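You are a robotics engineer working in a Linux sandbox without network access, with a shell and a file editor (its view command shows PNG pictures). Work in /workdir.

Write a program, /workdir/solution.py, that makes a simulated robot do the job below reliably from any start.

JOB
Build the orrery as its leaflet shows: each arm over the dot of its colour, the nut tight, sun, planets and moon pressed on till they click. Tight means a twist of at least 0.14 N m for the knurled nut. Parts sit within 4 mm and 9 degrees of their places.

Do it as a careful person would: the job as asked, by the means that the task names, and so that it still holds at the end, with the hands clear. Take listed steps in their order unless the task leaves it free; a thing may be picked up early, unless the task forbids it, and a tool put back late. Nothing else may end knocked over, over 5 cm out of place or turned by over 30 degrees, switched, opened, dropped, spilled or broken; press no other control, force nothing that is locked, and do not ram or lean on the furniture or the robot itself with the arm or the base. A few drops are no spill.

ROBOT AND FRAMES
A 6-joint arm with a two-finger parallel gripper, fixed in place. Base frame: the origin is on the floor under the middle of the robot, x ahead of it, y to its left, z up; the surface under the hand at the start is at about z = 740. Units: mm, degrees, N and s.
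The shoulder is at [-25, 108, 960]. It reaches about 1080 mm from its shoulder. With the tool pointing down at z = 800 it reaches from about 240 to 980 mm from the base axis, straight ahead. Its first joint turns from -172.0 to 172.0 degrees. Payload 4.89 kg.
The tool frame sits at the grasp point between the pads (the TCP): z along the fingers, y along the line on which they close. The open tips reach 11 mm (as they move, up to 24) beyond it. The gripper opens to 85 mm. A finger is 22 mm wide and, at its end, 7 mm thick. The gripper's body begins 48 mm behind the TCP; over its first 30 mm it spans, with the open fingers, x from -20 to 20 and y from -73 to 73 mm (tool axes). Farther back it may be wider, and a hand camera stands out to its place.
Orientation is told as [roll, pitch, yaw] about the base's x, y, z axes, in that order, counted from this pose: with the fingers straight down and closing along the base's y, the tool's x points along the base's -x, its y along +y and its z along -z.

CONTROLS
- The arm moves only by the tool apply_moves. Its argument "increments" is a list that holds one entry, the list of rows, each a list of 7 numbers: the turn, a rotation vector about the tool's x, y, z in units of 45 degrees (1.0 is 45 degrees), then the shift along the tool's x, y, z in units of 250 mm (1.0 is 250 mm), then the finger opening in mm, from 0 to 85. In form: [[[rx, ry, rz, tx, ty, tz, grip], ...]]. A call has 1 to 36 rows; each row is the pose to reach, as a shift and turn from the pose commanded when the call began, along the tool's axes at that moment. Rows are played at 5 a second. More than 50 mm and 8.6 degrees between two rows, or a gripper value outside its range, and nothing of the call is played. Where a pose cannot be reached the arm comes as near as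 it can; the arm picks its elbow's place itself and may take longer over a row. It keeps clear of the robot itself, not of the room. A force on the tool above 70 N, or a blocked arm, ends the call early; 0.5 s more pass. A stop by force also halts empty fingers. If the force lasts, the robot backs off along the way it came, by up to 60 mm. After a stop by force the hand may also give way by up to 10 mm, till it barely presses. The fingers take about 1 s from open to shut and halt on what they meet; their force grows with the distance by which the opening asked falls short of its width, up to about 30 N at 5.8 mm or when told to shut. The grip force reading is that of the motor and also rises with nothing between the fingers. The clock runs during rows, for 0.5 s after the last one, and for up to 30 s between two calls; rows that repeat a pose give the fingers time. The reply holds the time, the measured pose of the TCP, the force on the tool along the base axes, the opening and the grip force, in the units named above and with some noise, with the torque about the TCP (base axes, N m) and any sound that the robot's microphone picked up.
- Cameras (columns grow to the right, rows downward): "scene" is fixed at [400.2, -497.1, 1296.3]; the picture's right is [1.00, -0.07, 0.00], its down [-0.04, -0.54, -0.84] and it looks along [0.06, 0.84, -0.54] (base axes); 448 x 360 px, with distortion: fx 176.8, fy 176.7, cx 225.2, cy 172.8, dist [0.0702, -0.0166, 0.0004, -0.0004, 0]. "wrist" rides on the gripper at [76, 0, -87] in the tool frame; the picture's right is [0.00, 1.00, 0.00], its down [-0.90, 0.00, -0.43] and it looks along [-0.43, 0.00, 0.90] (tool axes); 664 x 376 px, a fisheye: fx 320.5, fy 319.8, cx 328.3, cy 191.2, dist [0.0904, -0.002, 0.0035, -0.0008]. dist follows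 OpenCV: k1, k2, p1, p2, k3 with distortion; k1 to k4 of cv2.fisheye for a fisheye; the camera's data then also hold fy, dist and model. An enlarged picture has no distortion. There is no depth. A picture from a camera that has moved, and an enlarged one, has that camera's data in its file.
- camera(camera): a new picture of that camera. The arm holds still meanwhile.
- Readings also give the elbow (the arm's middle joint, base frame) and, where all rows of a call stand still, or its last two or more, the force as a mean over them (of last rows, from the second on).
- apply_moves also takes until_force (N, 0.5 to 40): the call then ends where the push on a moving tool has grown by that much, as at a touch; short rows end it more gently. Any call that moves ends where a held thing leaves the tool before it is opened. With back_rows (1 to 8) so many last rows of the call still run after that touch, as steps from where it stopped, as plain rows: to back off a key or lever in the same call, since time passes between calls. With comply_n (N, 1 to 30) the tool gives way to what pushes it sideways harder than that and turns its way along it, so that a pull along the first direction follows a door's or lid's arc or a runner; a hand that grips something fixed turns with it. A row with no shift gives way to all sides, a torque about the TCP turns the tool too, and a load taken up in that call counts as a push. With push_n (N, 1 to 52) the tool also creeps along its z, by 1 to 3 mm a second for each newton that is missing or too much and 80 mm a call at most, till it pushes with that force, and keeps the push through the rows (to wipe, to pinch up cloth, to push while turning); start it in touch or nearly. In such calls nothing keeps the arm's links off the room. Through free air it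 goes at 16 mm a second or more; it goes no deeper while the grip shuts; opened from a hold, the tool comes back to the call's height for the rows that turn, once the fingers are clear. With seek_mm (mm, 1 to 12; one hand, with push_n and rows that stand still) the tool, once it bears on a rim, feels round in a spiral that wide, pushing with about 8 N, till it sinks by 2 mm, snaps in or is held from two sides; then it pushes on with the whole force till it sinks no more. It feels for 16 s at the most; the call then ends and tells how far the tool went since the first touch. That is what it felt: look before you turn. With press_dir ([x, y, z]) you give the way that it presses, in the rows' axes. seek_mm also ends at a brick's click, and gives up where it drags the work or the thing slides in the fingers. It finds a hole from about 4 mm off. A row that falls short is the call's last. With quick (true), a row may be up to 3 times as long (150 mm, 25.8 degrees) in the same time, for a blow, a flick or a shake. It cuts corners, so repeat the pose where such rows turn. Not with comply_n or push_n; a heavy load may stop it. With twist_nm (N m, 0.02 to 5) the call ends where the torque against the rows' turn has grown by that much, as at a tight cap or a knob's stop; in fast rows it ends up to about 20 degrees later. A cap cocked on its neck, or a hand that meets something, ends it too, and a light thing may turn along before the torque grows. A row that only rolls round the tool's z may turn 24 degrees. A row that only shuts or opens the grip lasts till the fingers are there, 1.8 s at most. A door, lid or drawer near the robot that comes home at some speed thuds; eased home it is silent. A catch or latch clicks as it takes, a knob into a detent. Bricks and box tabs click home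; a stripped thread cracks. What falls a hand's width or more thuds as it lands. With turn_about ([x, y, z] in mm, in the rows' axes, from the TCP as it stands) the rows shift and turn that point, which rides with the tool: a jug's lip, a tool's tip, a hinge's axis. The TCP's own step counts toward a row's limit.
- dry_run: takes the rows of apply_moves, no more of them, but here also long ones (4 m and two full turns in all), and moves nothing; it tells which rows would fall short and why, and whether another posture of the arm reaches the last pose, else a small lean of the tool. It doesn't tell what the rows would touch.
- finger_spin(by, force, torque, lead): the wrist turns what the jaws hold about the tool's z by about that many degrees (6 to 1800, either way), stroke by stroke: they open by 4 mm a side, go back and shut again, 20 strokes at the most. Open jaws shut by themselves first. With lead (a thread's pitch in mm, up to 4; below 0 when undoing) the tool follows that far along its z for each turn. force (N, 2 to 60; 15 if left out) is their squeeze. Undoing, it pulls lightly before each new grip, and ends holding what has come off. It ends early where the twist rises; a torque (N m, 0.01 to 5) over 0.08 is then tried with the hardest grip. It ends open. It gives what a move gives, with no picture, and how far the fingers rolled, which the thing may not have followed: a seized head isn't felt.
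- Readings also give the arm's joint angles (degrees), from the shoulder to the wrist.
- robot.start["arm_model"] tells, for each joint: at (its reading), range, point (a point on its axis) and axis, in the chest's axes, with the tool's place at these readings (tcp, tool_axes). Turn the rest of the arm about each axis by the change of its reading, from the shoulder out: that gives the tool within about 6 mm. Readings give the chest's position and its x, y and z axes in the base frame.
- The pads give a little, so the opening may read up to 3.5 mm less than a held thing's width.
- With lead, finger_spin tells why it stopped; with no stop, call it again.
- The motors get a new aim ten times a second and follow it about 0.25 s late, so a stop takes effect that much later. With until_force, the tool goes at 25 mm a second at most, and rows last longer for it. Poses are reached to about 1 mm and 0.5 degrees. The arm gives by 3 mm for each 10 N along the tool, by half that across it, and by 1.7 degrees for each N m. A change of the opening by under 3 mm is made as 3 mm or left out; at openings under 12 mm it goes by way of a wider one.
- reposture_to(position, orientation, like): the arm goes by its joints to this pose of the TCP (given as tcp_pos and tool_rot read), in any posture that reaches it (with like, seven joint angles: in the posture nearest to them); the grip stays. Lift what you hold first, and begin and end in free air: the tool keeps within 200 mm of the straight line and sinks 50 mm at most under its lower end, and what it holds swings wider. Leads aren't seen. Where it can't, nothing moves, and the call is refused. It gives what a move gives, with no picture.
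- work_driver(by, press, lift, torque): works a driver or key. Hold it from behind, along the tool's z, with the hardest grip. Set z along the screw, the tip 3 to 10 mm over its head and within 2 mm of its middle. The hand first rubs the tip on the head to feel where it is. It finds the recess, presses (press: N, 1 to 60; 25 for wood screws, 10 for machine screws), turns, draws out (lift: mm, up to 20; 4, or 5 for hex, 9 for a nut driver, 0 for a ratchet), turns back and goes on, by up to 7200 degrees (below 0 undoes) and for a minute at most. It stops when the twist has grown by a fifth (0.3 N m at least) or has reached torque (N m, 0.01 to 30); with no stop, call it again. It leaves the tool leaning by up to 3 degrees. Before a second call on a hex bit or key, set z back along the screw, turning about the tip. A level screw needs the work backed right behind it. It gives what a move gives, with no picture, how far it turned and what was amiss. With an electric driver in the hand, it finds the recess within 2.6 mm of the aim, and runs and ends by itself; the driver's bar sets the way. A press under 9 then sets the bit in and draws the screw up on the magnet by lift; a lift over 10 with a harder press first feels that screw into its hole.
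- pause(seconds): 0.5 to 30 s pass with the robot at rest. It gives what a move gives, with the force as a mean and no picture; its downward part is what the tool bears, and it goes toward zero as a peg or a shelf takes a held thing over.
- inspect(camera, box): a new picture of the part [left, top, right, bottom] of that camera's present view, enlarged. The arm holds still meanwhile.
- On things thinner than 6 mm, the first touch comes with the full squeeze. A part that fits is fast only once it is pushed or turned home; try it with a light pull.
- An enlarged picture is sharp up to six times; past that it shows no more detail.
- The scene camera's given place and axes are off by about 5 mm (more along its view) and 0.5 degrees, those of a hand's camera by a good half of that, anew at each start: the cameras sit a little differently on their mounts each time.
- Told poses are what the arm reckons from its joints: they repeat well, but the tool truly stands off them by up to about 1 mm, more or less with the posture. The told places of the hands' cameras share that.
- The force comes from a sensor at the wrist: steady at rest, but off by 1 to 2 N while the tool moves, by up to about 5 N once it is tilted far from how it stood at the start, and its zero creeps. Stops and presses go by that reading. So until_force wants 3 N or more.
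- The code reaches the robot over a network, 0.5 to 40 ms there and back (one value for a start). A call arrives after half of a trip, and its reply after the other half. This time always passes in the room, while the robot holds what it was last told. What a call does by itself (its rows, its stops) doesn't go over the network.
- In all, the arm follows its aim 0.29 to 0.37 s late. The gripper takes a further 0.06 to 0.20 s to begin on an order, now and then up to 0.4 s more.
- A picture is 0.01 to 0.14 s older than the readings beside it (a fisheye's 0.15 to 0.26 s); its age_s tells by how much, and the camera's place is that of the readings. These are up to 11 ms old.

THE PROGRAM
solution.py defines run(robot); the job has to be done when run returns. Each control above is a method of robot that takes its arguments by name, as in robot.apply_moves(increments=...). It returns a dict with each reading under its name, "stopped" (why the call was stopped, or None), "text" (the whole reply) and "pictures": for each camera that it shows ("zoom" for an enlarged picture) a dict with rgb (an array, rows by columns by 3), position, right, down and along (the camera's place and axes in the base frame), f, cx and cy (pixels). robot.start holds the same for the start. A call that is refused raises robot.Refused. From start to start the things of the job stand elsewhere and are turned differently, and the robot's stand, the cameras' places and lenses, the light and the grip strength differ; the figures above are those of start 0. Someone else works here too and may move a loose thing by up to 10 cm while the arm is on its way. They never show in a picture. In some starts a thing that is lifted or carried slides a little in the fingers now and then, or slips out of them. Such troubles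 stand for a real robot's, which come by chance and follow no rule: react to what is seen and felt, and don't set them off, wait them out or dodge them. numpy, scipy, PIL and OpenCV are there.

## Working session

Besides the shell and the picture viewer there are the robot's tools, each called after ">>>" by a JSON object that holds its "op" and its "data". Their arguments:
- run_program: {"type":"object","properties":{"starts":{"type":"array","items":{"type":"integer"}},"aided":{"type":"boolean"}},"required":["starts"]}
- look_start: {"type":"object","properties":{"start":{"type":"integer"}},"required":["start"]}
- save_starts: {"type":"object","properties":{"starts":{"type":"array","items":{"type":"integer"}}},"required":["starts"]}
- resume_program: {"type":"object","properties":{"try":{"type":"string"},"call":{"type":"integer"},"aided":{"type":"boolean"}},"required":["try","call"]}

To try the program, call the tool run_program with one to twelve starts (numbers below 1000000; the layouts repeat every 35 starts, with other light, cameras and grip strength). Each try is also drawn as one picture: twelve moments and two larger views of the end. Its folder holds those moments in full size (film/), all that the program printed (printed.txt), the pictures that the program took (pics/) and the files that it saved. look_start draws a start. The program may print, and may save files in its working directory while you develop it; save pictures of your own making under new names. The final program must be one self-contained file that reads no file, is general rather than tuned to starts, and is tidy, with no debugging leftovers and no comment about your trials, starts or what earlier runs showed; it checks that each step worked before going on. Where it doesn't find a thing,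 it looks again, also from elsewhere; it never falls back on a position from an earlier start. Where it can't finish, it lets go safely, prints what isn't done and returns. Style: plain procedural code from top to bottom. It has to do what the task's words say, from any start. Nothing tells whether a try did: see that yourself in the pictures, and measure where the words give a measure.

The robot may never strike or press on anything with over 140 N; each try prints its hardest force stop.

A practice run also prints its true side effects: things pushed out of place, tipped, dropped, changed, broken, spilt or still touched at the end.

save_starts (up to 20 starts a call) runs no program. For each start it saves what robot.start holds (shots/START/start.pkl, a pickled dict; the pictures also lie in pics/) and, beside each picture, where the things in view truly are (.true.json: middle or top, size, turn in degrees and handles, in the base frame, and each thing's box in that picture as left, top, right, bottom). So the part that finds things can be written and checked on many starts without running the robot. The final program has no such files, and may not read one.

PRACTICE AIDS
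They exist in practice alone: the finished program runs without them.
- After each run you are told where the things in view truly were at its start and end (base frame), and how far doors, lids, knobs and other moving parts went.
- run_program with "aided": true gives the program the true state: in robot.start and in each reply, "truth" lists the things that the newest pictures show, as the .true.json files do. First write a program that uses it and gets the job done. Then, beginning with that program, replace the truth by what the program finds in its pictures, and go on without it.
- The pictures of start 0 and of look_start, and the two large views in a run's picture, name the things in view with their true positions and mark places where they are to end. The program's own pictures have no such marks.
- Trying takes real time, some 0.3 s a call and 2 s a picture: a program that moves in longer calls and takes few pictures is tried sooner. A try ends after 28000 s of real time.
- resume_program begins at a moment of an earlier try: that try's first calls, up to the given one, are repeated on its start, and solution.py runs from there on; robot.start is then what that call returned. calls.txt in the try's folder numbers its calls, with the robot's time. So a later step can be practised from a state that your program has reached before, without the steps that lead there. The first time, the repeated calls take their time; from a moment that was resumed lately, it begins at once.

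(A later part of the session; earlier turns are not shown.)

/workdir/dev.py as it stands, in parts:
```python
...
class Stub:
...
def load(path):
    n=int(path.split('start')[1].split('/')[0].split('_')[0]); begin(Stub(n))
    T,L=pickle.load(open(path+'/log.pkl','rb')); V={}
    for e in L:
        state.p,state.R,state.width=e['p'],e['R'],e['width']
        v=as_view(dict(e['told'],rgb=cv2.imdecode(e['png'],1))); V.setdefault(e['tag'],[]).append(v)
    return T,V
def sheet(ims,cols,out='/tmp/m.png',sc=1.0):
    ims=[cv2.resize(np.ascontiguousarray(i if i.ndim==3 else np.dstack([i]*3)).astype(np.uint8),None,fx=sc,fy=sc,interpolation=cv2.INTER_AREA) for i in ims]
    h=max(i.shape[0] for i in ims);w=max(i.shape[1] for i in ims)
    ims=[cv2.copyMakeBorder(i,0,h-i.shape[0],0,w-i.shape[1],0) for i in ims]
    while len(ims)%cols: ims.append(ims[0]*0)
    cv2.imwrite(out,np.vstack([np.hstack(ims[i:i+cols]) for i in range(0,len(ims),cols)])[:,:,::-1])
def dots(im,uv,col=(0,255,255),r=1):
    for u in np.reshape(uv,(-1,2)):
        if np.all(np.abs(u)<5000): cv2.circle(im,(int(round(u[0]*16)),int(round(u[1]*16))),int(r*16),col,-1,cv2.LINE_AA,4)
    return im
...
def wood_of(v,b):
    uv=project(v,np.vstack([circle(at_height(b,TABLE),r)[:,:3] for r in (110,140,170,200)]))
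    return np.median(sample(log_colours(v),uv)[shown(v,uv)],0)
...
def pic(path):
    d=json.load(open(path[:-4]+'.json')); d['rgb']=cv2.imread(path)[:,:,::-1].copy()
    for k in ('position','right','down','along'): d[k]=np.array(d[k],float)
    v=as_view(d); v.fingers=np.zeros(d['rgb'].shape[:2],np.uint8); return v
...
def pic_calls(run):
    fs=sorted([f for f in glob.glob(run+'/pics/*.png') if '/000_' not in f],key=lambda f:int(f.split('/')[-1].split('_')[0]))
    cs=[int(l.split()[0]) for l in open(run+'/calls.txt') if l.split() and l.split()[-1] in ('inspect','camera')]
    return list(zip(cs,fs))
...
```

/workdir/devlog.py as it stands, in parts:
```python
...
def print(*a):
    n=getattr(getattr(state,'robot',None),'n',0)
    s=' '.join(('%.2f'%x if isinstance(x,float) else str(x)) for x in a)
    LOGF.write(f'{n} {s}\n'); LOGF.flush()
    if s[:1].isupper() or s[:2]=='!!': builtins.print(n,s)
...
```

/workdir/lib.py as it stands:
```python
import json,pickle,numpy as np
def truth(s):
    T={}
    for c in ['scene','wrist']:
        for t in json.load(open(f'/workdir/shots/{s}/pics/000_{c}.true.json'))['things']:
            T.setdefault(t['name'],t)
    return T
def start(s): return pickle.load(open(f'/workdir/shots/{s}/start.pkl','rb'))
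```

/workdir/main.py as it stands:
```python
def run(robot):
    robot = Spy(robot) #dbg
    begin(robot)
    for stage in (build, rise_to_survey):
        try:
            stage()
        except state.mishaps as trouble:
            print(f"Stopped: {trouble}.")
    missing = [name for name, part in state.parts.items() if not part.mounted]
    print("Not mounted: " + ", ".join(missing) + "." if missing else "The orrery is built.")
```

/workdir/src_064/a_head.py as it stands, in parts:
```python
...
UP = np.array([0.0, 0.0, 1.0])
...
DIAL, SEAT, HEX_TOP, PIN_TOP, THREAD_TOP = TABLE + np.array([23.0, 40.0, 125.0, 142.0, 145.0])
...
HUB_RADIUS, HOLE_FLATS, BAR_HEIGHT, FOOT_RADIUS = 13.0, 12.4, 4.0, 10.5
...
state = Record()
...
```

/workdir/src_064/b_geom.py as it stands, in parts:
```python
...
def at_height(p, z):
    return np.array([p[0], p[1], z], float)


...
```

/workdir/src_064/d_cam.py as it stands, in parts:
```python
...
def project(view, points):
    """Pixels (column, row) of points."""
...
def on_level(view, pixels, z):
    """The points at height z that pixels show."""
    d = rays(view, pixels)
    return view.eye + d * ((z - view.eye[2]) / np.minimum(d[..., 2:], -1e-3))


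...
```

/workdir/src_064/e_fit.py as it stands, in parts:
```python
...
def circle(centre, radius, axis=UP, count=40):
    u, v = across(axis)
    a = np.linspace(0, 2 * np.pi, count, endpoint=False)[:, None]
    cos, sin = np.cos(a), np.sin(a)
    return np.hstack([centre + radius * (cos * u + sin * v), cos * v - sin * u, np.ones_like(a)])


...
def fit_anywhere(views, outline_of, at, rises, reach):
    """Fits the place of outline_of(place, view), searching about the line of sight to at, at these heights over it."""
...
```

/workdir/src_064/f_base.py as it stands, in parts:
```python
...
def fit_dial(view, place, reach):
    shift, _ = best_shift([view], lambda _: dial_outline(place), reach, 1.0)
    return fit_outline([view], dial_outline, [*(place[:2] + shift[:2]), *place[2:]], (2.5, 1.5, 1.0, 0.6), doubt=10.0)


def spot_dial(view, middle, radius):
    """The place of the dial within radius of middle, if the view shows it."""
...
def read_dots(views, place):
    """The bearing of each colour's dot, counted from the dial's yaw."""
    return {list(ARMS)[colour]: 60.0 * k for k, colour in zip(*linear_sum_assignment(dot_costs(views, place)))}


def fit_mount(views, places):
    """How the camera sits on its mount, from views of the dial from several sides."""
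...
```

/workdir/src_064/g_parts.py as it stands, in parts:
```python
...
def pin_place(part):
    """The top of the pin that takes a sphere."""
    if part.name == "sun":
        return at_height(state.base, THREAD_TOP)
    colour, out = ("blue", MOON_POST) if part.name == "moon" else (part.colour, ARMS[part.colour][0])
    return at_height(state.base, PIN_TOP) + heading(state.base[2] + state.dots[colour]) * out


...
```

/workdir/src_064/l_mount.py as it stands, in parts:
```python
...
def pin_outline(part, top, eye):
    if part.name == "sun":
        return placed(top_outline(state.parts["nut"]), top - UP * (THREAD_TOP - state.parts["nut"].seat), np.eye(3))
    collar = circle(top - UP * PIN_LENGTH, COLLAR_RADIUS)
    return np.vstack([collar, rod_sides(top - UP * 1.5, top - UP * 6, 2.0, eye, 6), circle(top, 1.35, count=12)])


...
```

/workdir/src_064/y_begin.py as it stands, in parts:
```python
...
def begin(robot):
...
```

View /tmp/m.png

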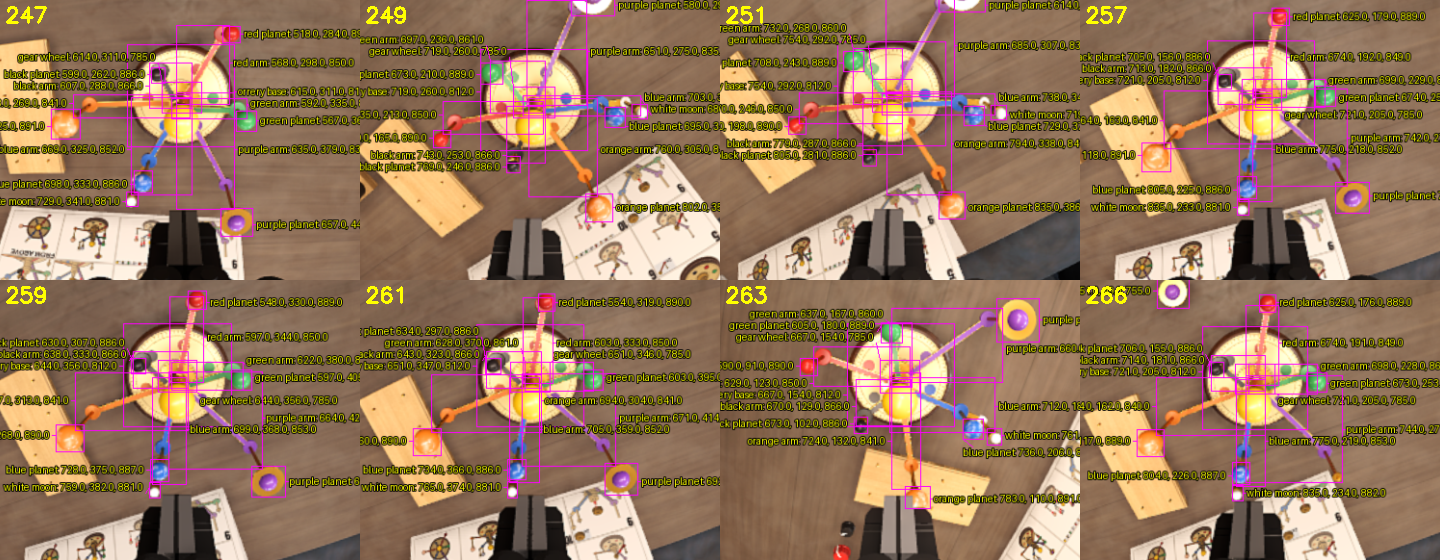

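```bash
cd /workdir && cat > t_pin.py <<'E'
from dev import *
run='runs/065_start266'
begin(Stub(266))
state.base=np.array([721.,205.,-45.]); state.dots=dict(purple=120,orange=0,red=-120,blue=60,green=180,black=-60)
part=state.parts['purple planet']; top=pin_place(part); print(top)
pc=dict(pic_calls(run)); ims=[]
for a,b in ((683,685),(707,709),(730,732),(753,755),(776,778)):
    V=[pic(pc[a]),pic(pc[b])]
    f=lambda x,view: pin_outline(part,x,view.eye)
    t0=time.time(); r8=fit_anywhere(V,f,top,np.arange(-6,7.0),8); t1=time.time()
    r14=fit_anywhere(V,f,top,np.arange(-6,7.0),14)
    print(a,r8,r14,t1-t0)
    if len(ims)<4:
      for v in V:
        im=v.rgb.copy(); dots(im,project(v,f(top,v)[:,:3]),(255,0,0),1.5); dots(im,project(v,f(r14[0],v)[:,:3]),(0,255,255),1.5); ims.append(im)
sheet(ims,4,sc=0.5)
E
python3 t_pin.py
```

```text
[757.75 342.16 882.  ]
683 (array([743.14, 350.21, 909.33]), np.float64(0.3359375)) (array([769.42, 334.97, 883.77]), np.float64(0.5546875)) 0.673633337020874
707 (array([743.79, 350.54, 907.4 ]), np.float64(0.3125)) (array([772.66, 341.88, 881.84]), np.float64(0.5546875)) 0.6015245914459229
730 (array([743.17, 350.82, 909.19]), np.float64(0.3125)) (array([769.6 , 334.68, 883.2 ]), np.float64(0.546875)) 0.6201231479644775
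753 (array([743.1 , 349.97, 907.59]), np.float64(0.3125)) (array([769.41, 334.63, 883.27]), np.float64(0.5234375)) 0.6516613960266113
776 (array([743.64, 350.17, 908.01]), np.float64(0.3125)) (array([769.47, 334.76, 883.05]), np.float64(0.53125)) 0.6068222522735596
```

View /tmp/m.png

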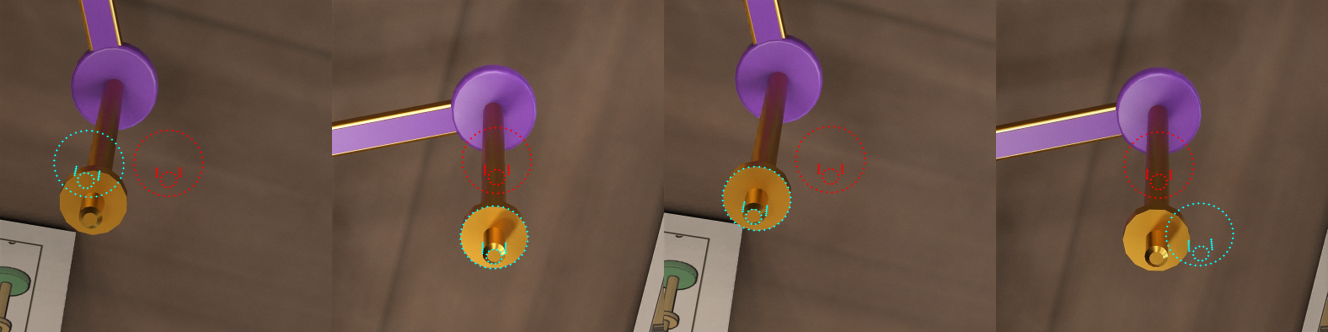

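```bash
cd /workdir && cat > t_pin2.py <<'E'
from dev import *
run='runs/065_start266'
begin(Stub(266))
state.base=np.array([721.,205.,-45.]); state.dots=dict(purple=120,orange=0,red=-120,blue=60,green=180,black=-60)
part=state.parts['purple planet']; top=pin_place(part)
pc=dict(pic_calls(run)); ims=[]
play=np.cross(UP,top-at_height(state.base,top[2]))*np.radians(5)
for a,b in ((683,685),(707,709),(776,778)):
    V=[pic(pc[a]),pic(pc[b])]
    f=lambda x,view: pin_outline(part,x,view.eye)
    print(a,[fit_anywhere(V,f,top+s*play,np.arange(-6,7.0),8) for s in (0,-1,1)])
    g=lambda x,view: circle(x,FOOT_RADIUS)
    print('   foot',fit_anywhere(V,g,at_height(top-0.8*play,795),np.arange(-6,7.0),8))
E
python3 t_pin2.py; grep -n finger_spin runs/065_start266/calls.txt; ls runs/065_start266/film
```

```text
683 [(array([743.14, 350.21, 909.33]), np.float64(0.3359375)), (array([770.33, 334.45, 881.29]), np.float64(0.578125)), (array([741.62, 350.8 , 912.04]), np.float64(0.2926829268292683))]
   foot (array([767.54, 335.72, 800.77]), np.float64(0.425))
707 [(array([743.79, 350.54, 907.4 ]), np.float64(0.3125)), (array([772.62, 341.84, 881.99]), np.float64(0.5703125)), (array([745.86, 349.53, 893.36]), np.float64(0.2265625))]
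   foot (array([772.04, 342.11, 794.08]), np.float64(0.4375))
776 [(array([743.64, 350.17, 908.01]), np.float64(0.3125)), (array([771.4 , 333.64, 877.71]), np.float64(0.6015625)), (array([743.12, 350.18, 904.92]), np.float64(0.2283464566929134))]
   foot (array([772.72, 342.32, 793.38]), np.float64(0.475))
467:467 1200.2 s finger_spin
469:469 1254.0 s finger_spin
471:471 1314.8 s finger_spin
00_0s.png
01_73s.png
02_111s.png
03_196s.png
04_320s.png
05_497s.png
06_703s.png
07_978s.png
08_1254s.png
09_1552s.png
10_1820s.png
11_2143s.png
```

View /workdir/runs/065_start266/film.png

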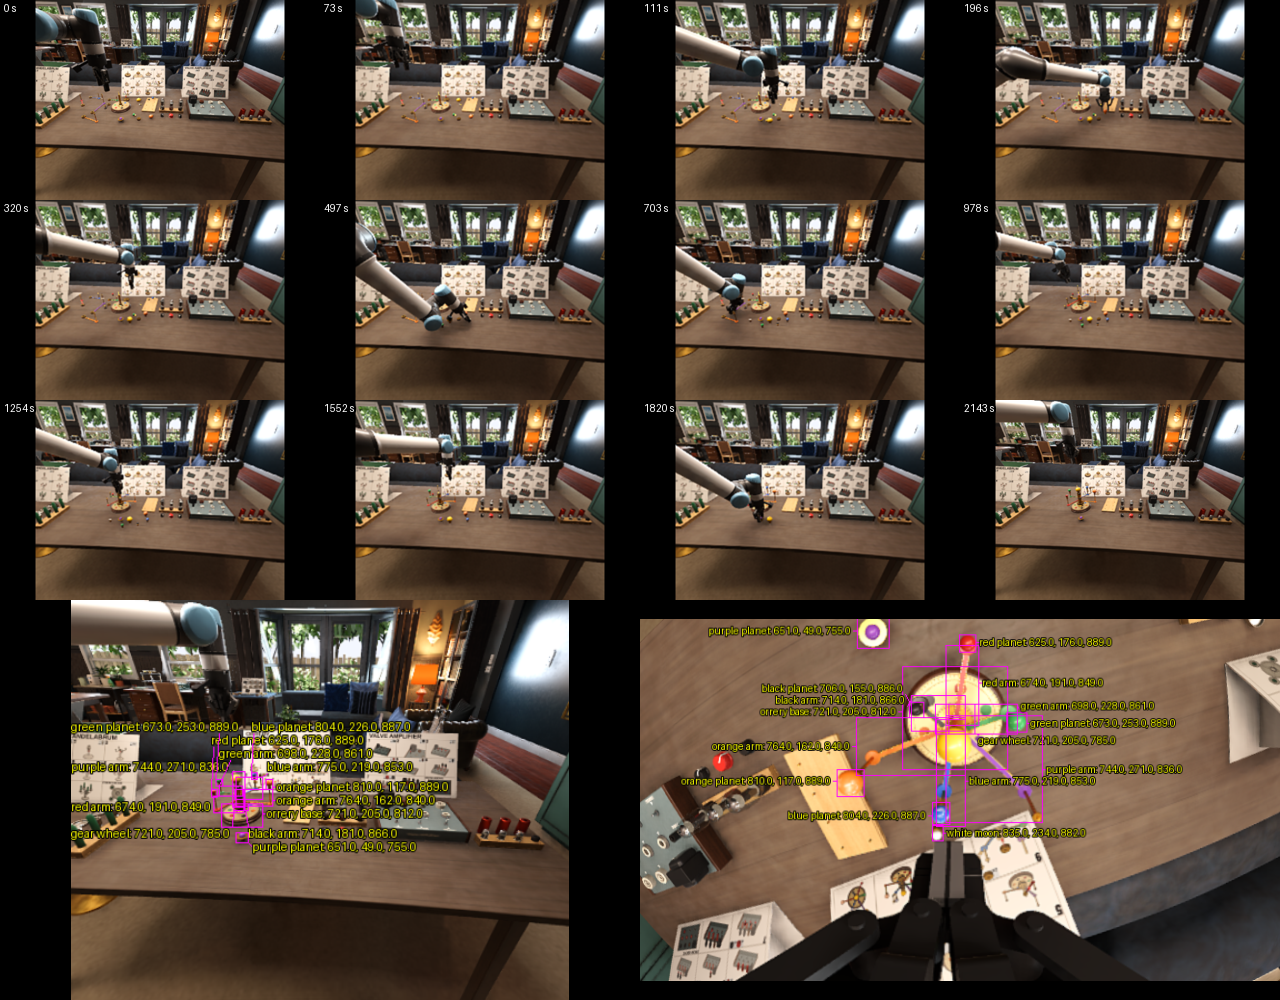

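```bash
cd /workdir && cat > t_pin3.py <<'E'
from dev import *
run='runs/065_start266'
begin(Stub(266))
PC=pic_calls(run); pc=dict(PC); print(PC[:8])
V=[pic(f) for c,f in PC[:8] if 'zoom' in f][:5]
w=pic(PC[0][1]); place=spot_dial(w,on_level(w,w.centre,DIAL),480); print(place)
state.wood=wood_of(w,place); places=[]
for v in V:
    place,q=fit_dial(v,np.r_[place[:3],0.0],12); places.append(place); print(place,q)
place,mount,err=fit_mount(V,places); print(place,mount,err)
state.base,state.mount,state.dots=place,mount,read_dots(V,place)
part=state.parts['purple planet']; top=pin_place(part); print('nominal',top)
play=np.cross(UP,top-at_height(state.base,top[2]))*np.radians(5); ims=[]
for a,b in ((683,685),(707,709),(776,778)):
    V=[pic(pc[a]),pic(pc[b])]
    f=lambda x,view: pin_outline(part,x,view.eye)
    F=[fit_anywhere(V,f,top+s*play,np.arange(-6,7.0),8) for s in (0,-1,1)]
    print(a,F)
    g=lambda x,view: circle(x,FOOT_RADIUS)
    print('   foot',fit_anywhere(V,g,at_height(top-0.8*play,795),np.arange(-6,7.0),8))
    if len(ims)<4:
      for v in V:
        im=v.rgb.copy(); dots(im,project(v,f(top,v)[:,:3]),(255,0,0),1.5); dots(im,project(v,f(F[1][0],v)[:,:3]),(0,255,255),1.5); ims.append(im)
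sheet(ims,4,sc=0.5)
E
python3 t_pin3.py
```

```text
[(3, 'runs/065_start266/pics/003_wrist.png'), (5, 'runs/065_start266/pics/006_zoom.png'), (7, 'runs/065_start266/pics/008_zoom.png'), (9, 'runs/065_start266/pics/011_zoom.png'), (11, 'runs/065_start266/pics/013_zoom.png'), (13, 'runs/065_start266/pics/016_zoom.png'), (16, 'runs/065_start266/pics/020_wrist.png'), (17, 'runs/065_start266/pics/021_zoom.png')]
[726.97 201.47  15.17]
[726.86 202.92  15.06   2.36] 0.8611111111111112
[717.51 200.8   15.08   1.82] 0.875
[726.26 203.28  15.     2.53] 0.8472222222222222
[721.3  210.84  15.06   1.81] 0.8888888888888888
[725.68 209.17  15.06   0.97] 1.0
[721.23 205.21  15.09] [ 2.38 -3.73 -0.61  0.23  0.2   0.02] 0.11260980004746197
nominal [757.76 342.43 882.  ]
683 [(array([765.14, 340.98, 886.09]), np.float64(0.4140625)), (array([767.87, 339.51, 880.9 ]), np.float64(0.984375)), (array([739.99, 355.12, 907.84]), np.float64(0.3089430894308943))]
   foot (array([767.24, 339.87, 792.59]), np.float64(0.75))
707 [(array([764.94, 341.14, 886.13]), np.float64(0.4140625)), (array([767.63, 339.58, 880.61]), np.float64(0.9765625)), (array([741.06, 355.69, 907.83]), np.float64(0.3359375))]
   foot (array([767.09, 340.15, 790.96]), np.float64(0.7125))
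776 [(array([765.16, 340.82, 885.33]), np.float64(0.4140625)), (array([767.9 , 339.21, 879.68]), np.float64(0.8125)), (array([740.01, 355.51, 908.14]), np.float64(0.2773109243697479))]
   foot (array([767.31, 339.82, 792.35]), np.float64(0.8625))
```

View /tmp/m.png

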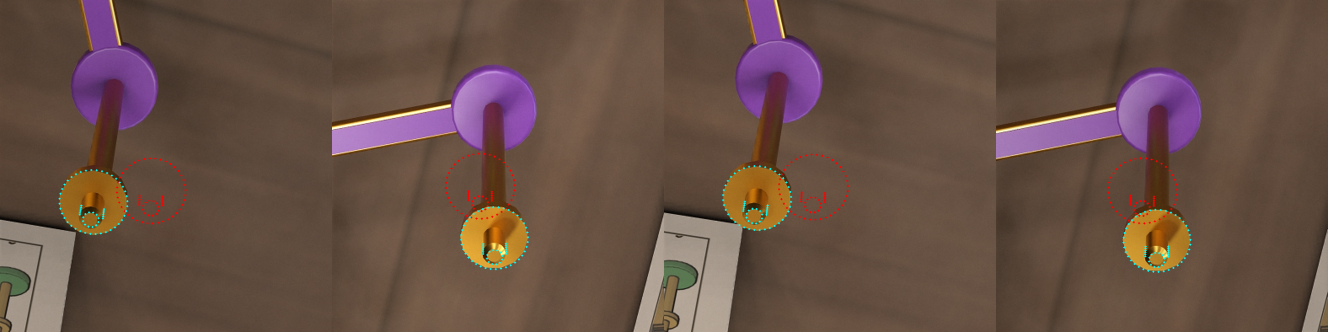

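```bash
cd /workdir && grep -n "def make_parts" -A32 solution.py; ls; ls shots | head -3; cat shots/0/pics/000_scene.true.json | head -c 2500
```

```text
687:def make_parts():
688-    """The parts by name, in the order in which they are mounted."""
689-    gear = Record(name="gear", kind="gear", width=54.0, height=10.0, shape=np.vstack([drum(27, 0, 6), drum(13, 0, 10)]))
690-    nut = Record(name="nut", kind="nut", width=27.0, height=12.0, shape=drum(13.5, 0, 12))
691-    rings = [gear, *map(make_arm, ARMS), nut]
692-    for i, ring in enumerate(rings):
693-        ring.seat, ring.pivot = SEAT + sum(below.height for below in rings[:i]), getattr(ring, "reach", 0.0)
694-    parts = rings + [make_sphere(name) for name in SPHERES]
695-    for part in parts:
696-        part.at, part.axes, part.mounted, part.fell = None, np.eye(3), False, False
697-        part.tries, part.failed = 0, []
698-    return {part.name: part for part in parts}
699-
700-
701-def cloud(part, at, axes):
702-    return part.shape @ axes.T + at
703-
704-
705-def on_table(part, spot, axes):
706-    """Where a part with these axes is when it rests on a spot of the table."""
707-    return at_height(spot, TABLE - cloud(part, np.zeros(3), axes)[:, 2].min())
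708-
709-
710-def mounted_pose(part):
711-    """Where a part belongs on the orrery."""
712-    if part.kind != "sphere":
713-        yaw = state.base[2] + (state.dots[part.colour] if part.kind == "arm" else 0)
714-        return at_height(state.base, part.seat), turn(UP, yaw)
715-    return pin_place(part) + UP * (part.stem - PIN_LENGTH), np.eye(3)
716-
717-
718-def pin_place(part):
719-    """The top of the pin that takes a sphere."""
align.py
base.pkl
build.py
cal1.py
collect.py
dev.py
devlog.py
e10.py
e11.py
e12.py
e2.py
e3.py
e4.py
e5.py
e6.py
e7.py
e8.py
e9.py
ed.py
ends.py
explore1.py
fake.py
fake2.py
final_058.py
final_060.py
final_064.py
lib.py
lint.py
log.txt
m1.py
m2.py
m3.py
m4.py
m5.py
m_back.py
m_drop.py
m_foot.py
m_foot2.py
m_inject.py
m_inject2.py
m_pin.py
m_prep.py
m_prep2.py
m_self.py
m_surv.py
main.py
mh.py
mm.py
mont.py
mot.py
mount.pkl
paint.pkl
pics
runs
shots
show.py
solution.py
src
src_029
src_038
src_043
src_055
src_058
src_060
src_064
src_ctx6
src_ctx7
start0
t_73.py
t_b2.py
t_b3.py
t_ball.py
t_base.py
t_black.py
t_blob.py
t_brass.py
t_cal.py
t_col.py
t_det.py
t_dots.py
t_fall.py
t_fall2.py
t_fall3.py
t_fall4.py
t_fit.py
t_held.py
t_hex.py
t_l2.py
t_l3.py
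t_l4.py
t_l5.py
t_l6.py
t_l7.py
t_leaf.py
t_map.py
t_mem.py
t_one.py
t_paint.py
t_pin.py
t_pin2.py
t_pin3.py
t_pinfit.py
t_pinrel.py
t_pl.py
t_rank.py
t_reach.py
t_right.py
t_self.py
t_self2.py
t_self3.py
t_surv.py
t_surv2.py
t_under.py
t_x.py
0
1
10
{"time_s": 0.0, "things": [{"name": "orrery base", "centre": [776.0, 249.0, 812.0], "size": [156.0, 156.0, 145.0], "yaw": -34.0, "tilt": 0, "foot_top_z": [740.0, 885.0], "box": [272, 157, 303, 190]}, {"name": "gear wheel", "centre": [683.0, 10.0, 745.0], "size": [54.0, 54.0, 10.0], "yaw": -117.0, "tilt": 0, "foot_top_z": [740.0, 750.0], "box": [279, 209, 293, 221]}, {"name": "purple arm", "centre": [672.0, 343.0, 786.0], "size": [166.0, 26.0, 92.0], "yaw": 32.0, "tilt": 0, "foot_top_z": [740.0, 832.0], "box": [252, 154, 274, 178]}, {"name": "orange arm", "centre": [481.0, 239.0, 780.0], "size": [146.0, 26.0, 80.0], "yaw": -47.0, "tilt": 0, "foot_top_z": [740.0, 820.0], "box": [220, 176, 243, 190]}, {"name": "red arm", "centre": [510.0, 421.0, 774.0], "size": [126.0, 26.0, 68.0], "yaw": 44.0, "tilt": 0, "foot_top_z": [740.0, 808.0], "box": [226, 153, 240, 170]}, {"name": "blue arm", "centre": [634.0, 429.0, 768.0], "size": [136.0, 26.0, 56.0], "yaw": 21.0, "tilt": 0, "foot_top_z": [740.0, 796.0], "box": [243, 154, 263, 168]}, {"name": "green arm", "centre": [915.0, 298.0, 762.0], "size": [92.0, 26.0, 43.0], "yaw": -45.0, "tilt": 0, "foot_top_z": [740.0, 783.0], "box": [300, 170, 318, 178]}, {"name": "black arm", "centre": [604.0, 206.0, 756.0], "size": [76.0, 26.0, 31.0], "yaw": -142.0, "tilt": 0, "foot_top_z": [740.0, 771.0], "box": [251, 182, 262, 190]}, {"name": "purple planet", "centre": [671.0, 64.0, 755.0], "size": [40.0, 39.0, 31.0], "yaw": 78.0, "tilt": 0, "foot_top_z": [740.0, 771.0], "box": [274, 199, 284, 208]}, {"name":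 "orange planet", "centre": [888.0, -3.0, 765.0], "size": [30.0, 29.0, 39.0], "yaw": -91.0, "tilt": 77, "foot_top_z": [747.0, 783.0], "box": [334, 207, 345, 215]}, {"name": "red planet", "centre": [947.0, 213.0, 747.0], "size": [16.0, 15.0, 25.0], "yaw": -102.0, "tilt": 82, "foot_top_z": [738.0, 756.0]}, {"name": "blue planet", "centre": [1033.0, 84.0, 761.0], "size": [21.0, 20.0, 30.0], "yaw": -141.0, "tilt": 76, "foot_top_z": [747.0, 774.0], "box": [355, 193, 364, 199]}, {"name": "green planet", "centre": [803.0, 39.0, 748.0], "size": [20.0, 19.0, 29.0], "yaw": 170.0, "tilt": 78, "foot_top_z": [736.0, 761.0], "box": [309, 205, 314, 211]}, {"name": "black planet", "centre": [774.0, -30.0, 746.0], "size": [14.0, 13.0, 23.0], "yaw": 139.0, "tilt": 85, "foot_top_z": [739.0, 754.0], "box": [310, 218, 315, 224]}, {"name": "knurled nut", "centre": [805.0, 412.0, 746.0], "size": [27.0, 27.0, 12.0], "yaw": 7.0, "tilt": 0, "foot_top_z": [
```

```bash
cd /workdir && ls runs | awk -F_ '{print $1}' | uniq -c | tr '\n' ' '; grep -h -i -E "spin|nut" runs/05[0-6]_start*/log.txt 2>/dev/null | grep -v -E "survey|see |ready|take " | head -20 | cut -c1-400; cat build.py; grep -h " pin " runs/0[45]*_start*/log.txt | head -24
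```

```text
      1 002       1 004       1 005       1 006       1 007       1 008       1 009      12 010       6 011       1 012       1 013       1 014       1 015       1 016       1 017       1 018       3 019       1 020       1 021       8 022       6 023      10 024       8 025       8 026       8 027       8 028       8 029       1 030       1 031       1 032       2 033       1 034       1 035       1 036       1 037       8 038       8 039       1 040       1 041       1 042       8 044       1 045       1 046       1 047       1 048       1 049       1 050       1 051       1 052       1 053       1 054       8 055       2 056      12 057       8 058       1 059       8 060       1 061       1 062       3 063       8 064       8 065 276 look for nut [822.8 396.6 740. ]
285 set down nut cost 0.8 [517.8 370.6 740. ]
290 look for nut [518.  371.  739.3]
"""build.py [final|main.py]: src/[a-y]_*.py (+ devlog) + main.py -> solution.py"""
import sys,glob
final=sys.argv[1:]==['final']
s=''.join(open(f).read() for f in sorted(glob.glob('src/[a-y]_*.py')))
if not final: s+=open('devlog.py').read()
s+=open(sys.argv[1] if sys.argv[1:] and not final else 'main.py').read()
if final: s=''.join(l for l in s.splitlines(True) if not l.rstrip().endswith('#dbg'))
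open('solution.py','w').write(s)
2 on pin [ 0.4  0.7 -8.5] [-0.5  0.1  3.9] 
3 on pin [-0.2  0.1 -5.9] [-0.5 -0.3  1.9] 
7 on pin [-0.7 -0.2 -7.7] [-0.5  0.3  2. ] 
11 on pin [-0.6  0.2 -6.8] [-0.2 -0.4  1.1] 
2 on pin [ 0.4  0.4 -4.6] [ 1.2 -0.1  2.1] 
6 on pin [ 0.5  0.5 -5.3] [1.5 0.1 3. ] 
```

```bash
cd /workdir; grep -n '#dbg' src/l_mount.py | cut -c1-200; f=$(ls runs/055_start*/log.txt | head -1); grep -n -i -A14 "take nut" $f | tail -40 | cut -c1-420; cat devlog.py main.py
```

```text
57:        print('ready?', part.name, 'lying' * bool(lying), '%.1f %.1f' % (cost_of(grasp), cost_of(easy))) #dbg
88:    print('mount plan', part.name, plan.cost) #dbg
112:        print('sink', push, held_pose()[0][2] - enough, state.force) #dbg
154:        print('nut seek', held_pose()[0][2], state.reply['text'][-200:]) #dbg
162:        print('spin', held_pose()[0][2], state.reply['stopped']) #dbg
183:        print('undo', held_pose()[0][2], state.reply['stopped'], state.width) #dbg
206:    note('pin', views, lambda v: pin_outline(part, top, v.eye), quality, top - pin_place(part)) #dbg
223:    print('pin again', quality, seen - top) #dbg
248:        print('on pin', held_pose()[0] - UP * part.stem - top, state.force, state.heard) #dbg
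251:            print('seek', held_pose()[0] - UP * part.stem - top, state.reply['text'][-200:]) #dbg
256:            print('rocked', held_pose()[0] - UP * part.stem - top, state.force, state.heard) #dbg
259:            print('eased', held_pose()[0] - UP * part.stem - top, state.force, state.heard) #dbg
280:        print('press', push, state.p - p, state.force, state.heard, angle_between(state.R[:, 2], R[:, 2]), state.width) #dbg
283:            print('sway', push, state.p - p, state.force, state.heard) #dbg
import time, builtins, pickle
np.set_printoptions(precision=1,suppress=True,linewidth=200)
LOGF=open('log.txt','w')
def print(*a):
    n=getattr(getattr(state,'robot',None),'n',0)
    s=' '.join(('%.2f'%x if isinstance(x,float) else str(x)) for x in a)
    LOGF.write(f'{n} {s}\n'); LOGF.flush()
    if s[:1].isupper() or s[:2]=='!!': builtins.print(n,s)
class Spy:
    def __init__(s,r): s.r=r; s.n=0; s.start=r.start; s.Refused=r.Refused
    def __getattr__(s,k):
        f=getattr(s.r,k)
        def g(**a):
            x=f(**a); s.n+=1
            if k in ('inspect','camera'):
                with open('poses.pkl','ab') as fh: pickle.dump((s.n,state.p,state.R,state.width,getattr(state,'hold',None),getattr(state.held,'name',None),getattr(state,'base',None)),fh)
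            if isinstance(x,dict):
                if x.get('stopped') and 'as much as was asked' not in x['stopped'] and 'torque asked' not in x['stopped']: print('!!' if 'seek_mm' not in a else 'stop',x['stopped'][:150],x['tcp_pos'],x['grip_width'])
                if x.get('heard'): print('heard' if x['heard']=='snap' else '!! heard',x['heard'])
                if 'out of reach' in x.get('text',''): print('!! out of reach',x['tcp_pos'])
            return x
        return g
def note(tag,views,outline,*a):
    print('see',tag,*a)
    ims=[]
    for v in views:
        im=v.rgb.copy()
        if outline:
            o=outline(v)
            for u in project(v,o[o[:,6]>0,:3]):
                if np.all(np.abs(u)<5000): cv2.circle(im,(int(u[0]*16),int(u[1]*16)),28,(0,255,255),-1,cv2.LINE_AA,4)
        ims.append(cv2.resize(im,(500,500),interpolation=cv2.INTER_AREA))
    if ims: cv2.imwrite(f"n{state.robot.n:04d}_{tag.replace(' ','_')}.jpg",np.hstack(ims)[:,:,::-1])
def checkpoint():
    import pickle
    pickle.dump({k:v for k,v in vars(state).items() if k not in ('robot','survey','reply','mishaps')},open(f'ck{state.robot.n}.pkl','wb'))
def run(robot):
    robot = Spy(robot) #dbg
    begin(robot)
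    for stage in (build, rise_to_survey):
        try:
            stage()
        except state.mishaps as trouble:
            print(f"Stopped: {trouble}.")
    missing = [name for name, part in state.parts.items() if not part.mounted]
    print("Not mounted: " + ", ".join(missing) + "." if missing else "The orrery is built.")ls: cannot access 'runs/055_start*/log.txt': No such file or directory
```

```bash
cd /workdir && cat > t_pinstat.py <<'E'
import glob,re,numpy as np,pickle
np.set_printoptions(precision=1,suppress=True,linewidth=200)
from dev import poses_of
D={}
for f in sorted(glob.glob('runs/0[2-6]*_start*/log.txt')):
    run=f[:-8]; ck=glob.glob(run+'/ck*.pkl')
    if not ck: continue
    try: S=pickle.load(open(ck[0],'rb')); yaw=S['base'][2]; dots=S['dots']
    except Exception as e: continue
    name=None
    for l in open(f):
        m=re.search(r'mount plan (.*) [\d.]+$',l)
        if m: name=m.group(1)
        m=re.search(r'see pin ([\d.]+) \[(.*)\]',l)
        if m and float(m.group(1))>0.7 and name not in ('nut','sun',None):
            v=np.array(m.group(2).split(),float); c='blue' if name=='moon' else name.split()[0]
            a=np.radians(yaw+dots[c]); D.setdefault(name,[]).append([v[0]*np.cos(a)+v[1]*np.sin(a),-v[0]*np.sin(a)+v[1]*np.cos(a),v[2]])
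for k,v in D.items():
    v=np.array(v); print(k,len(v),'median',np.median(v,0),'p10',np.percentile(v,10,0),'p90',np.percentile(v,90,0),'min',v.min(0),'max',v.max(0))
E
python3 t_pinstat.py; f=$(ls runs/044_start*/log.txt | head -1); grep -n -i -A22 "mount plan nut" $f | tail -40 | cut -c1-420;  grep -n -i -A14 "mount plan purple arm" $f | cut -c1-200; grep -n -i -A18 "mount plan purple planet" $f | cut -c1-200
```

```text
black planet 36 median [-0.15 -3.89 -0.05] p10 [-0.46 -4.81 -1.65] p90 [ 0.1  -3.04  1.1 ] min [-0.91 -5.38 -2.1 ] max [ 0.28 -0.7   1.7 ]
green planet 35 median [-0.03 -0.21 -0.2 ] p10 [-0.5  -1.03 -1.38] p90 [0.35 0.29 0.96] min [-0.6  -2.26 -3.2 ] max [0.91 0.81 1.4 ]
moon 32 median [ 0.36  0.04 -0.15] p10 [ 0.03 -0.74 -1.59] p90 [0.78 0.96 0.78] min [-0.83 -1.65 -2.1 ] max [0.85 2.23 1.5 ]
blue planet 34 median [ 0.64  0.19 -2.7 ] p10 [ 0.21 -0.48 -3.8 ] p90 [ 1.05  0.97 -1.43] min [-3.24 -0.89 -4.5 ] max [ 1.13  1.54 -0.4 ]
red planet 33 median [-1.64  0.46  3.  ] p10 [-2.05  0.11  1.04] p90 [-1.32  1.37  4.16] min [-2.27 -0.65 -0.8 ] max [-0.65  4.01  5.4 ]
orange planet 33 median [ 0.21  0.37 -0.1 ] p10 [-0.1  -0.32 -1.38] p90 [0.56 1.3  0.9 ] min [-0.28 -0.85 -2.5 ] max [0.69 7.5  1.6 ]
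purple planet 33 median [ 0.34 -1.15  0.1 ] p10 [-0.19 -2.68 -0.96] p90 [ 0.86 -0.19  1.06] min [-0.42 -3.93 -3.8 ] max [2.2  4.21 2.  ]ls: cannot access 'runs/044_start*/log.txt': No such file or directory
```

```bash
cd /workdir && cut -c1-260 m_pin.py | head -40; grep -n -B3 -A8 finger_spin runs/065_start259/calls.txt | tr '\n' ';'; f=$(ls runs/039_start*/log.txt | head -1); echo $f; grep -n -i -A22 "mount plan nut" $f | tail -40 | cut -c1-420;  grep -n -i -A18 "mount plan purple planet" $f | cut -c1-200; grep -n -i -A14 "mount plan moon" $f | cut -c1-200
```

```text
def tell(tag, name):
    r = state.robot.inspect(camera='wrist', box=[268, 130, 388, 250])
    things = r.get('truth', {})
    things = things['things'] if isinstance(things, dict) and 'things' in things else things
    print(tag, state.p, np.round(state.force, 1), state.width, state.heard,
          [(t.get('centre'), t.get('tilt')) for n in name for t in things or [] if t['name'] == n])
def setup(robot, name):
    state.robot, state.mount, state.held, state.heard = robot, np.zeros(6), None, ""
    state.flight, state.barred = [], []
    take_readings(robot.start)
    state.arm, state.parts, state.grip = read_arm_model(robot.start), make_parts(), 0.0
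    part = state.held = state.parts[name]
    state.hold = np.array([0, 0, tip_reach(part.width) - min(0.8 * part.radius, 8)]), state.R.T
    return part
def run(robot):
    near = np.hypot(*(np.array(robot.start['tcp_pos'][:2]) - [675, 368])) < 5
    name, N, base = ('moon', ['white moon'], [719.0, 260, 48]) if near else ('blue planet', ['blue planet'], None)
    part = setup(Spy(robot), name)
    things = robot.start['truth']; things = things['things'] if isinstance(things, dict) else things
    for t in things:
        if t['name'] == 'orrery base': base = [*t['centre'][:2], t['yaw']]
    state.base, state.dots = np.array(base, float), {'blue': 60}
    tell('start', N); print(base)
    work_onto_pin(part, held_pose()[0] - UP * (part.stem + 3))
    tell('worked', N)
    let_go(); tell('let go', N)
    press_home(part); tell('pressed', N)
406-406 977.1 s apply_moves;407-407 978.6 s apply_moves;408-408 979.9 s apply_moves;409:409 1033.4 s finger_spin;410-410 1034.6 s apply_moves;411:411 1087.5 s finger_spin;412-412 1088.8 s apply_moves;413:413 1150.7 s finger_spin;414-414 1153.2 s apply_moves;415-415 1153.2 s inspect;416-416 1156.7 s apply_moves;417-417 1156.7 s inspect;418-418 1160.2 s apply_moves;419-419 1160.2 s inspect;420-420 1163.7 s apply_moves;421-421 1163.7 s inspect;ls: cannot access 'runs/039_start*/log.txt': No such file or directory
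```

```bash
cd /workdir && f=$(grep -l "mount plan nut" runs/*/log.txt | tail -1); echo $f; grep -i -A16 "mount plan nut" $f | cut -c1-520;  grep -i -A14 "mount plan purple planet" $f | cut -c1-200; grep -i -A12 "mount plan moon" $f | cut -c1-200; python3 - <<'E'
import glob,re,numpy as np
D={}
for f in glob.glob('/workdir/runs/*/log.txt'):
    name=None
    for l in open(f):
        m=re.search(r'mount plan (.*) [\d.]+$',l)
        if m: name=m.group(1)
        m=re.search(r'see pin ([\d.]+) \[(.*)\]',l)
        if m and float(m.group(1))>0.7 and name in ('nut','sun'): D.setdefault(name,[]).append(np.array(m.group(2).split(),float))
        m=re.search(r'press (\d+) .* snap',l)
        if m: D.setdefault('F '+str(name),[]).append([float(m.group(1))])
for k,v in D.items(): print(k,len(v),np.median(v,0),np.std(v,0),np.max(v,0))
E
```

```text
runs/028_start6/log.txt
498 mount plan nut 0.37
500 see dial 0.80 [-0.2  0.1  0. ]
501 held fits [98.1 98.1 98.1 98.1]
501 see held 0.98 [-0.1  0.6 -0.3] [-0.4  0.2  0. ]
503 sink 5 8.03 [ 0.  -0.1  0.8]
504 sink 5 -1.37 [1.1 0.2 1.5]
507 spin 865.83 None
509 spin 865.53 None
511 spin 862.63 None
513 spin 863.63 the twist at the wrist rose to the torque asked for
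517 see pin 0.88 [-0.3 -0.2  1.7]
521 see black planet 0.96 [549.4 183.  756. ] 0.00
521 ready? black planet  0.2 1000.0
521 take black planet cost 0.2 lean 0 25.00 [549.4 183.  774.9]
524 width 13.20 14.00
525 mount plan black planet 0.23
529 see pin 0.97 [-1.2 -4.5  1. ]
709 mount plan purple planet 0.06
713 see pin 0.94 [-0.5  0.5  0.9]
715 held fits [80.  97.1 97.1 76.8]
715 see held 0.97 [-1.8  0.2  0.1] [-0.5  0.3  0.3]
715 pin again 0.88 [ 0.5 -0.  -0. ]
717 sink 5 -5.09 [ 1.  -0.7 -0.1]
717 on pin [ 0.3 -0.2 -8.1] [ 1.  -0.7 -0.1] 
718 rocked [ -0.9   0.9 -13.9] [-3.1  0.4  5.2] 
719 eased [ -0.3   0.5 -11.5] [-1.4  0.2  3.2] 
725 press 14 [-1.3 -0.1 -6.2] [-2.9 -0.4 10. ]  0.22 0.00
726 heard snap
726 press 20 [-3.5  0.2 -9.4] [-4.   0.3 16.5] snap 0.30 0.00
731 see sun 0.83 [730.6 112.  766.8] 0.00
731 ready? sun  0.0 1000.0
731 take sun cost 0.0 lean 0 47.00 [730.6 112.  781.9]
578 mount plan moon 0.45
582 see pin 0.96 [-0.5 -0.1  1.5]
584 held fits [94.1 94.1 64.2 94.1]
584 see held 0.94 [-0.3  0.2 -1.2] [-0.3 -0.4  0. ]
584 pin again 0.91 [-0.2  0.1 -0. ]
586 sink 5 -4.70 [0.3 0.2 0.4]
586 on pin [ 0.1 -0.1 -7.7] [0.3 0.2 0.4] 
587 rocked [ -0.7   1.5 -14.9] [-0.9  3.7  6. ] 
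588 eased [ -0.8   0.9 -13.1] [-0.8  2.8  3.1] 
594 press 14 [ 0.2  0.3 -5.1] [-0.2  1.5  9.5]  0.22 0.00
595 press 20 [ 0.7  1.7 -7.8] [-1.   2.5 17. ]  0.45 0.00
596 heard snap
596 sway 20 [ 0.4  3.5 -8.9] [-2.1  6.3 19.9] snap
nut 34 [0.   0.15 0.55] [0.28186232 0.23982765 0.75580796] [0.5 0.9 2.5]
F black planet 35 [14.] [2.99877526] [20.]
F green planet 32 [20.] [3.3933241] [33.]
F blue planet 34 [20.] [5.43346035] [50.]
F purple planet 30 [20.] [2.74954542] [20.]
sun 32 [0.  0.  0.7] [0.24556615 0.40705449 0.81461264] [0.6 1.6 2.8]
F sun 36 [20.] [2.59807621] [20.]
F moon 21 [14.] [3.57872271] [26.]
F red planet 13 [41.] [10.55276962] [50.]
F orange planet 24 [17.] [3.] [20.]
F None 2 [20.] [0.] [20.]
```

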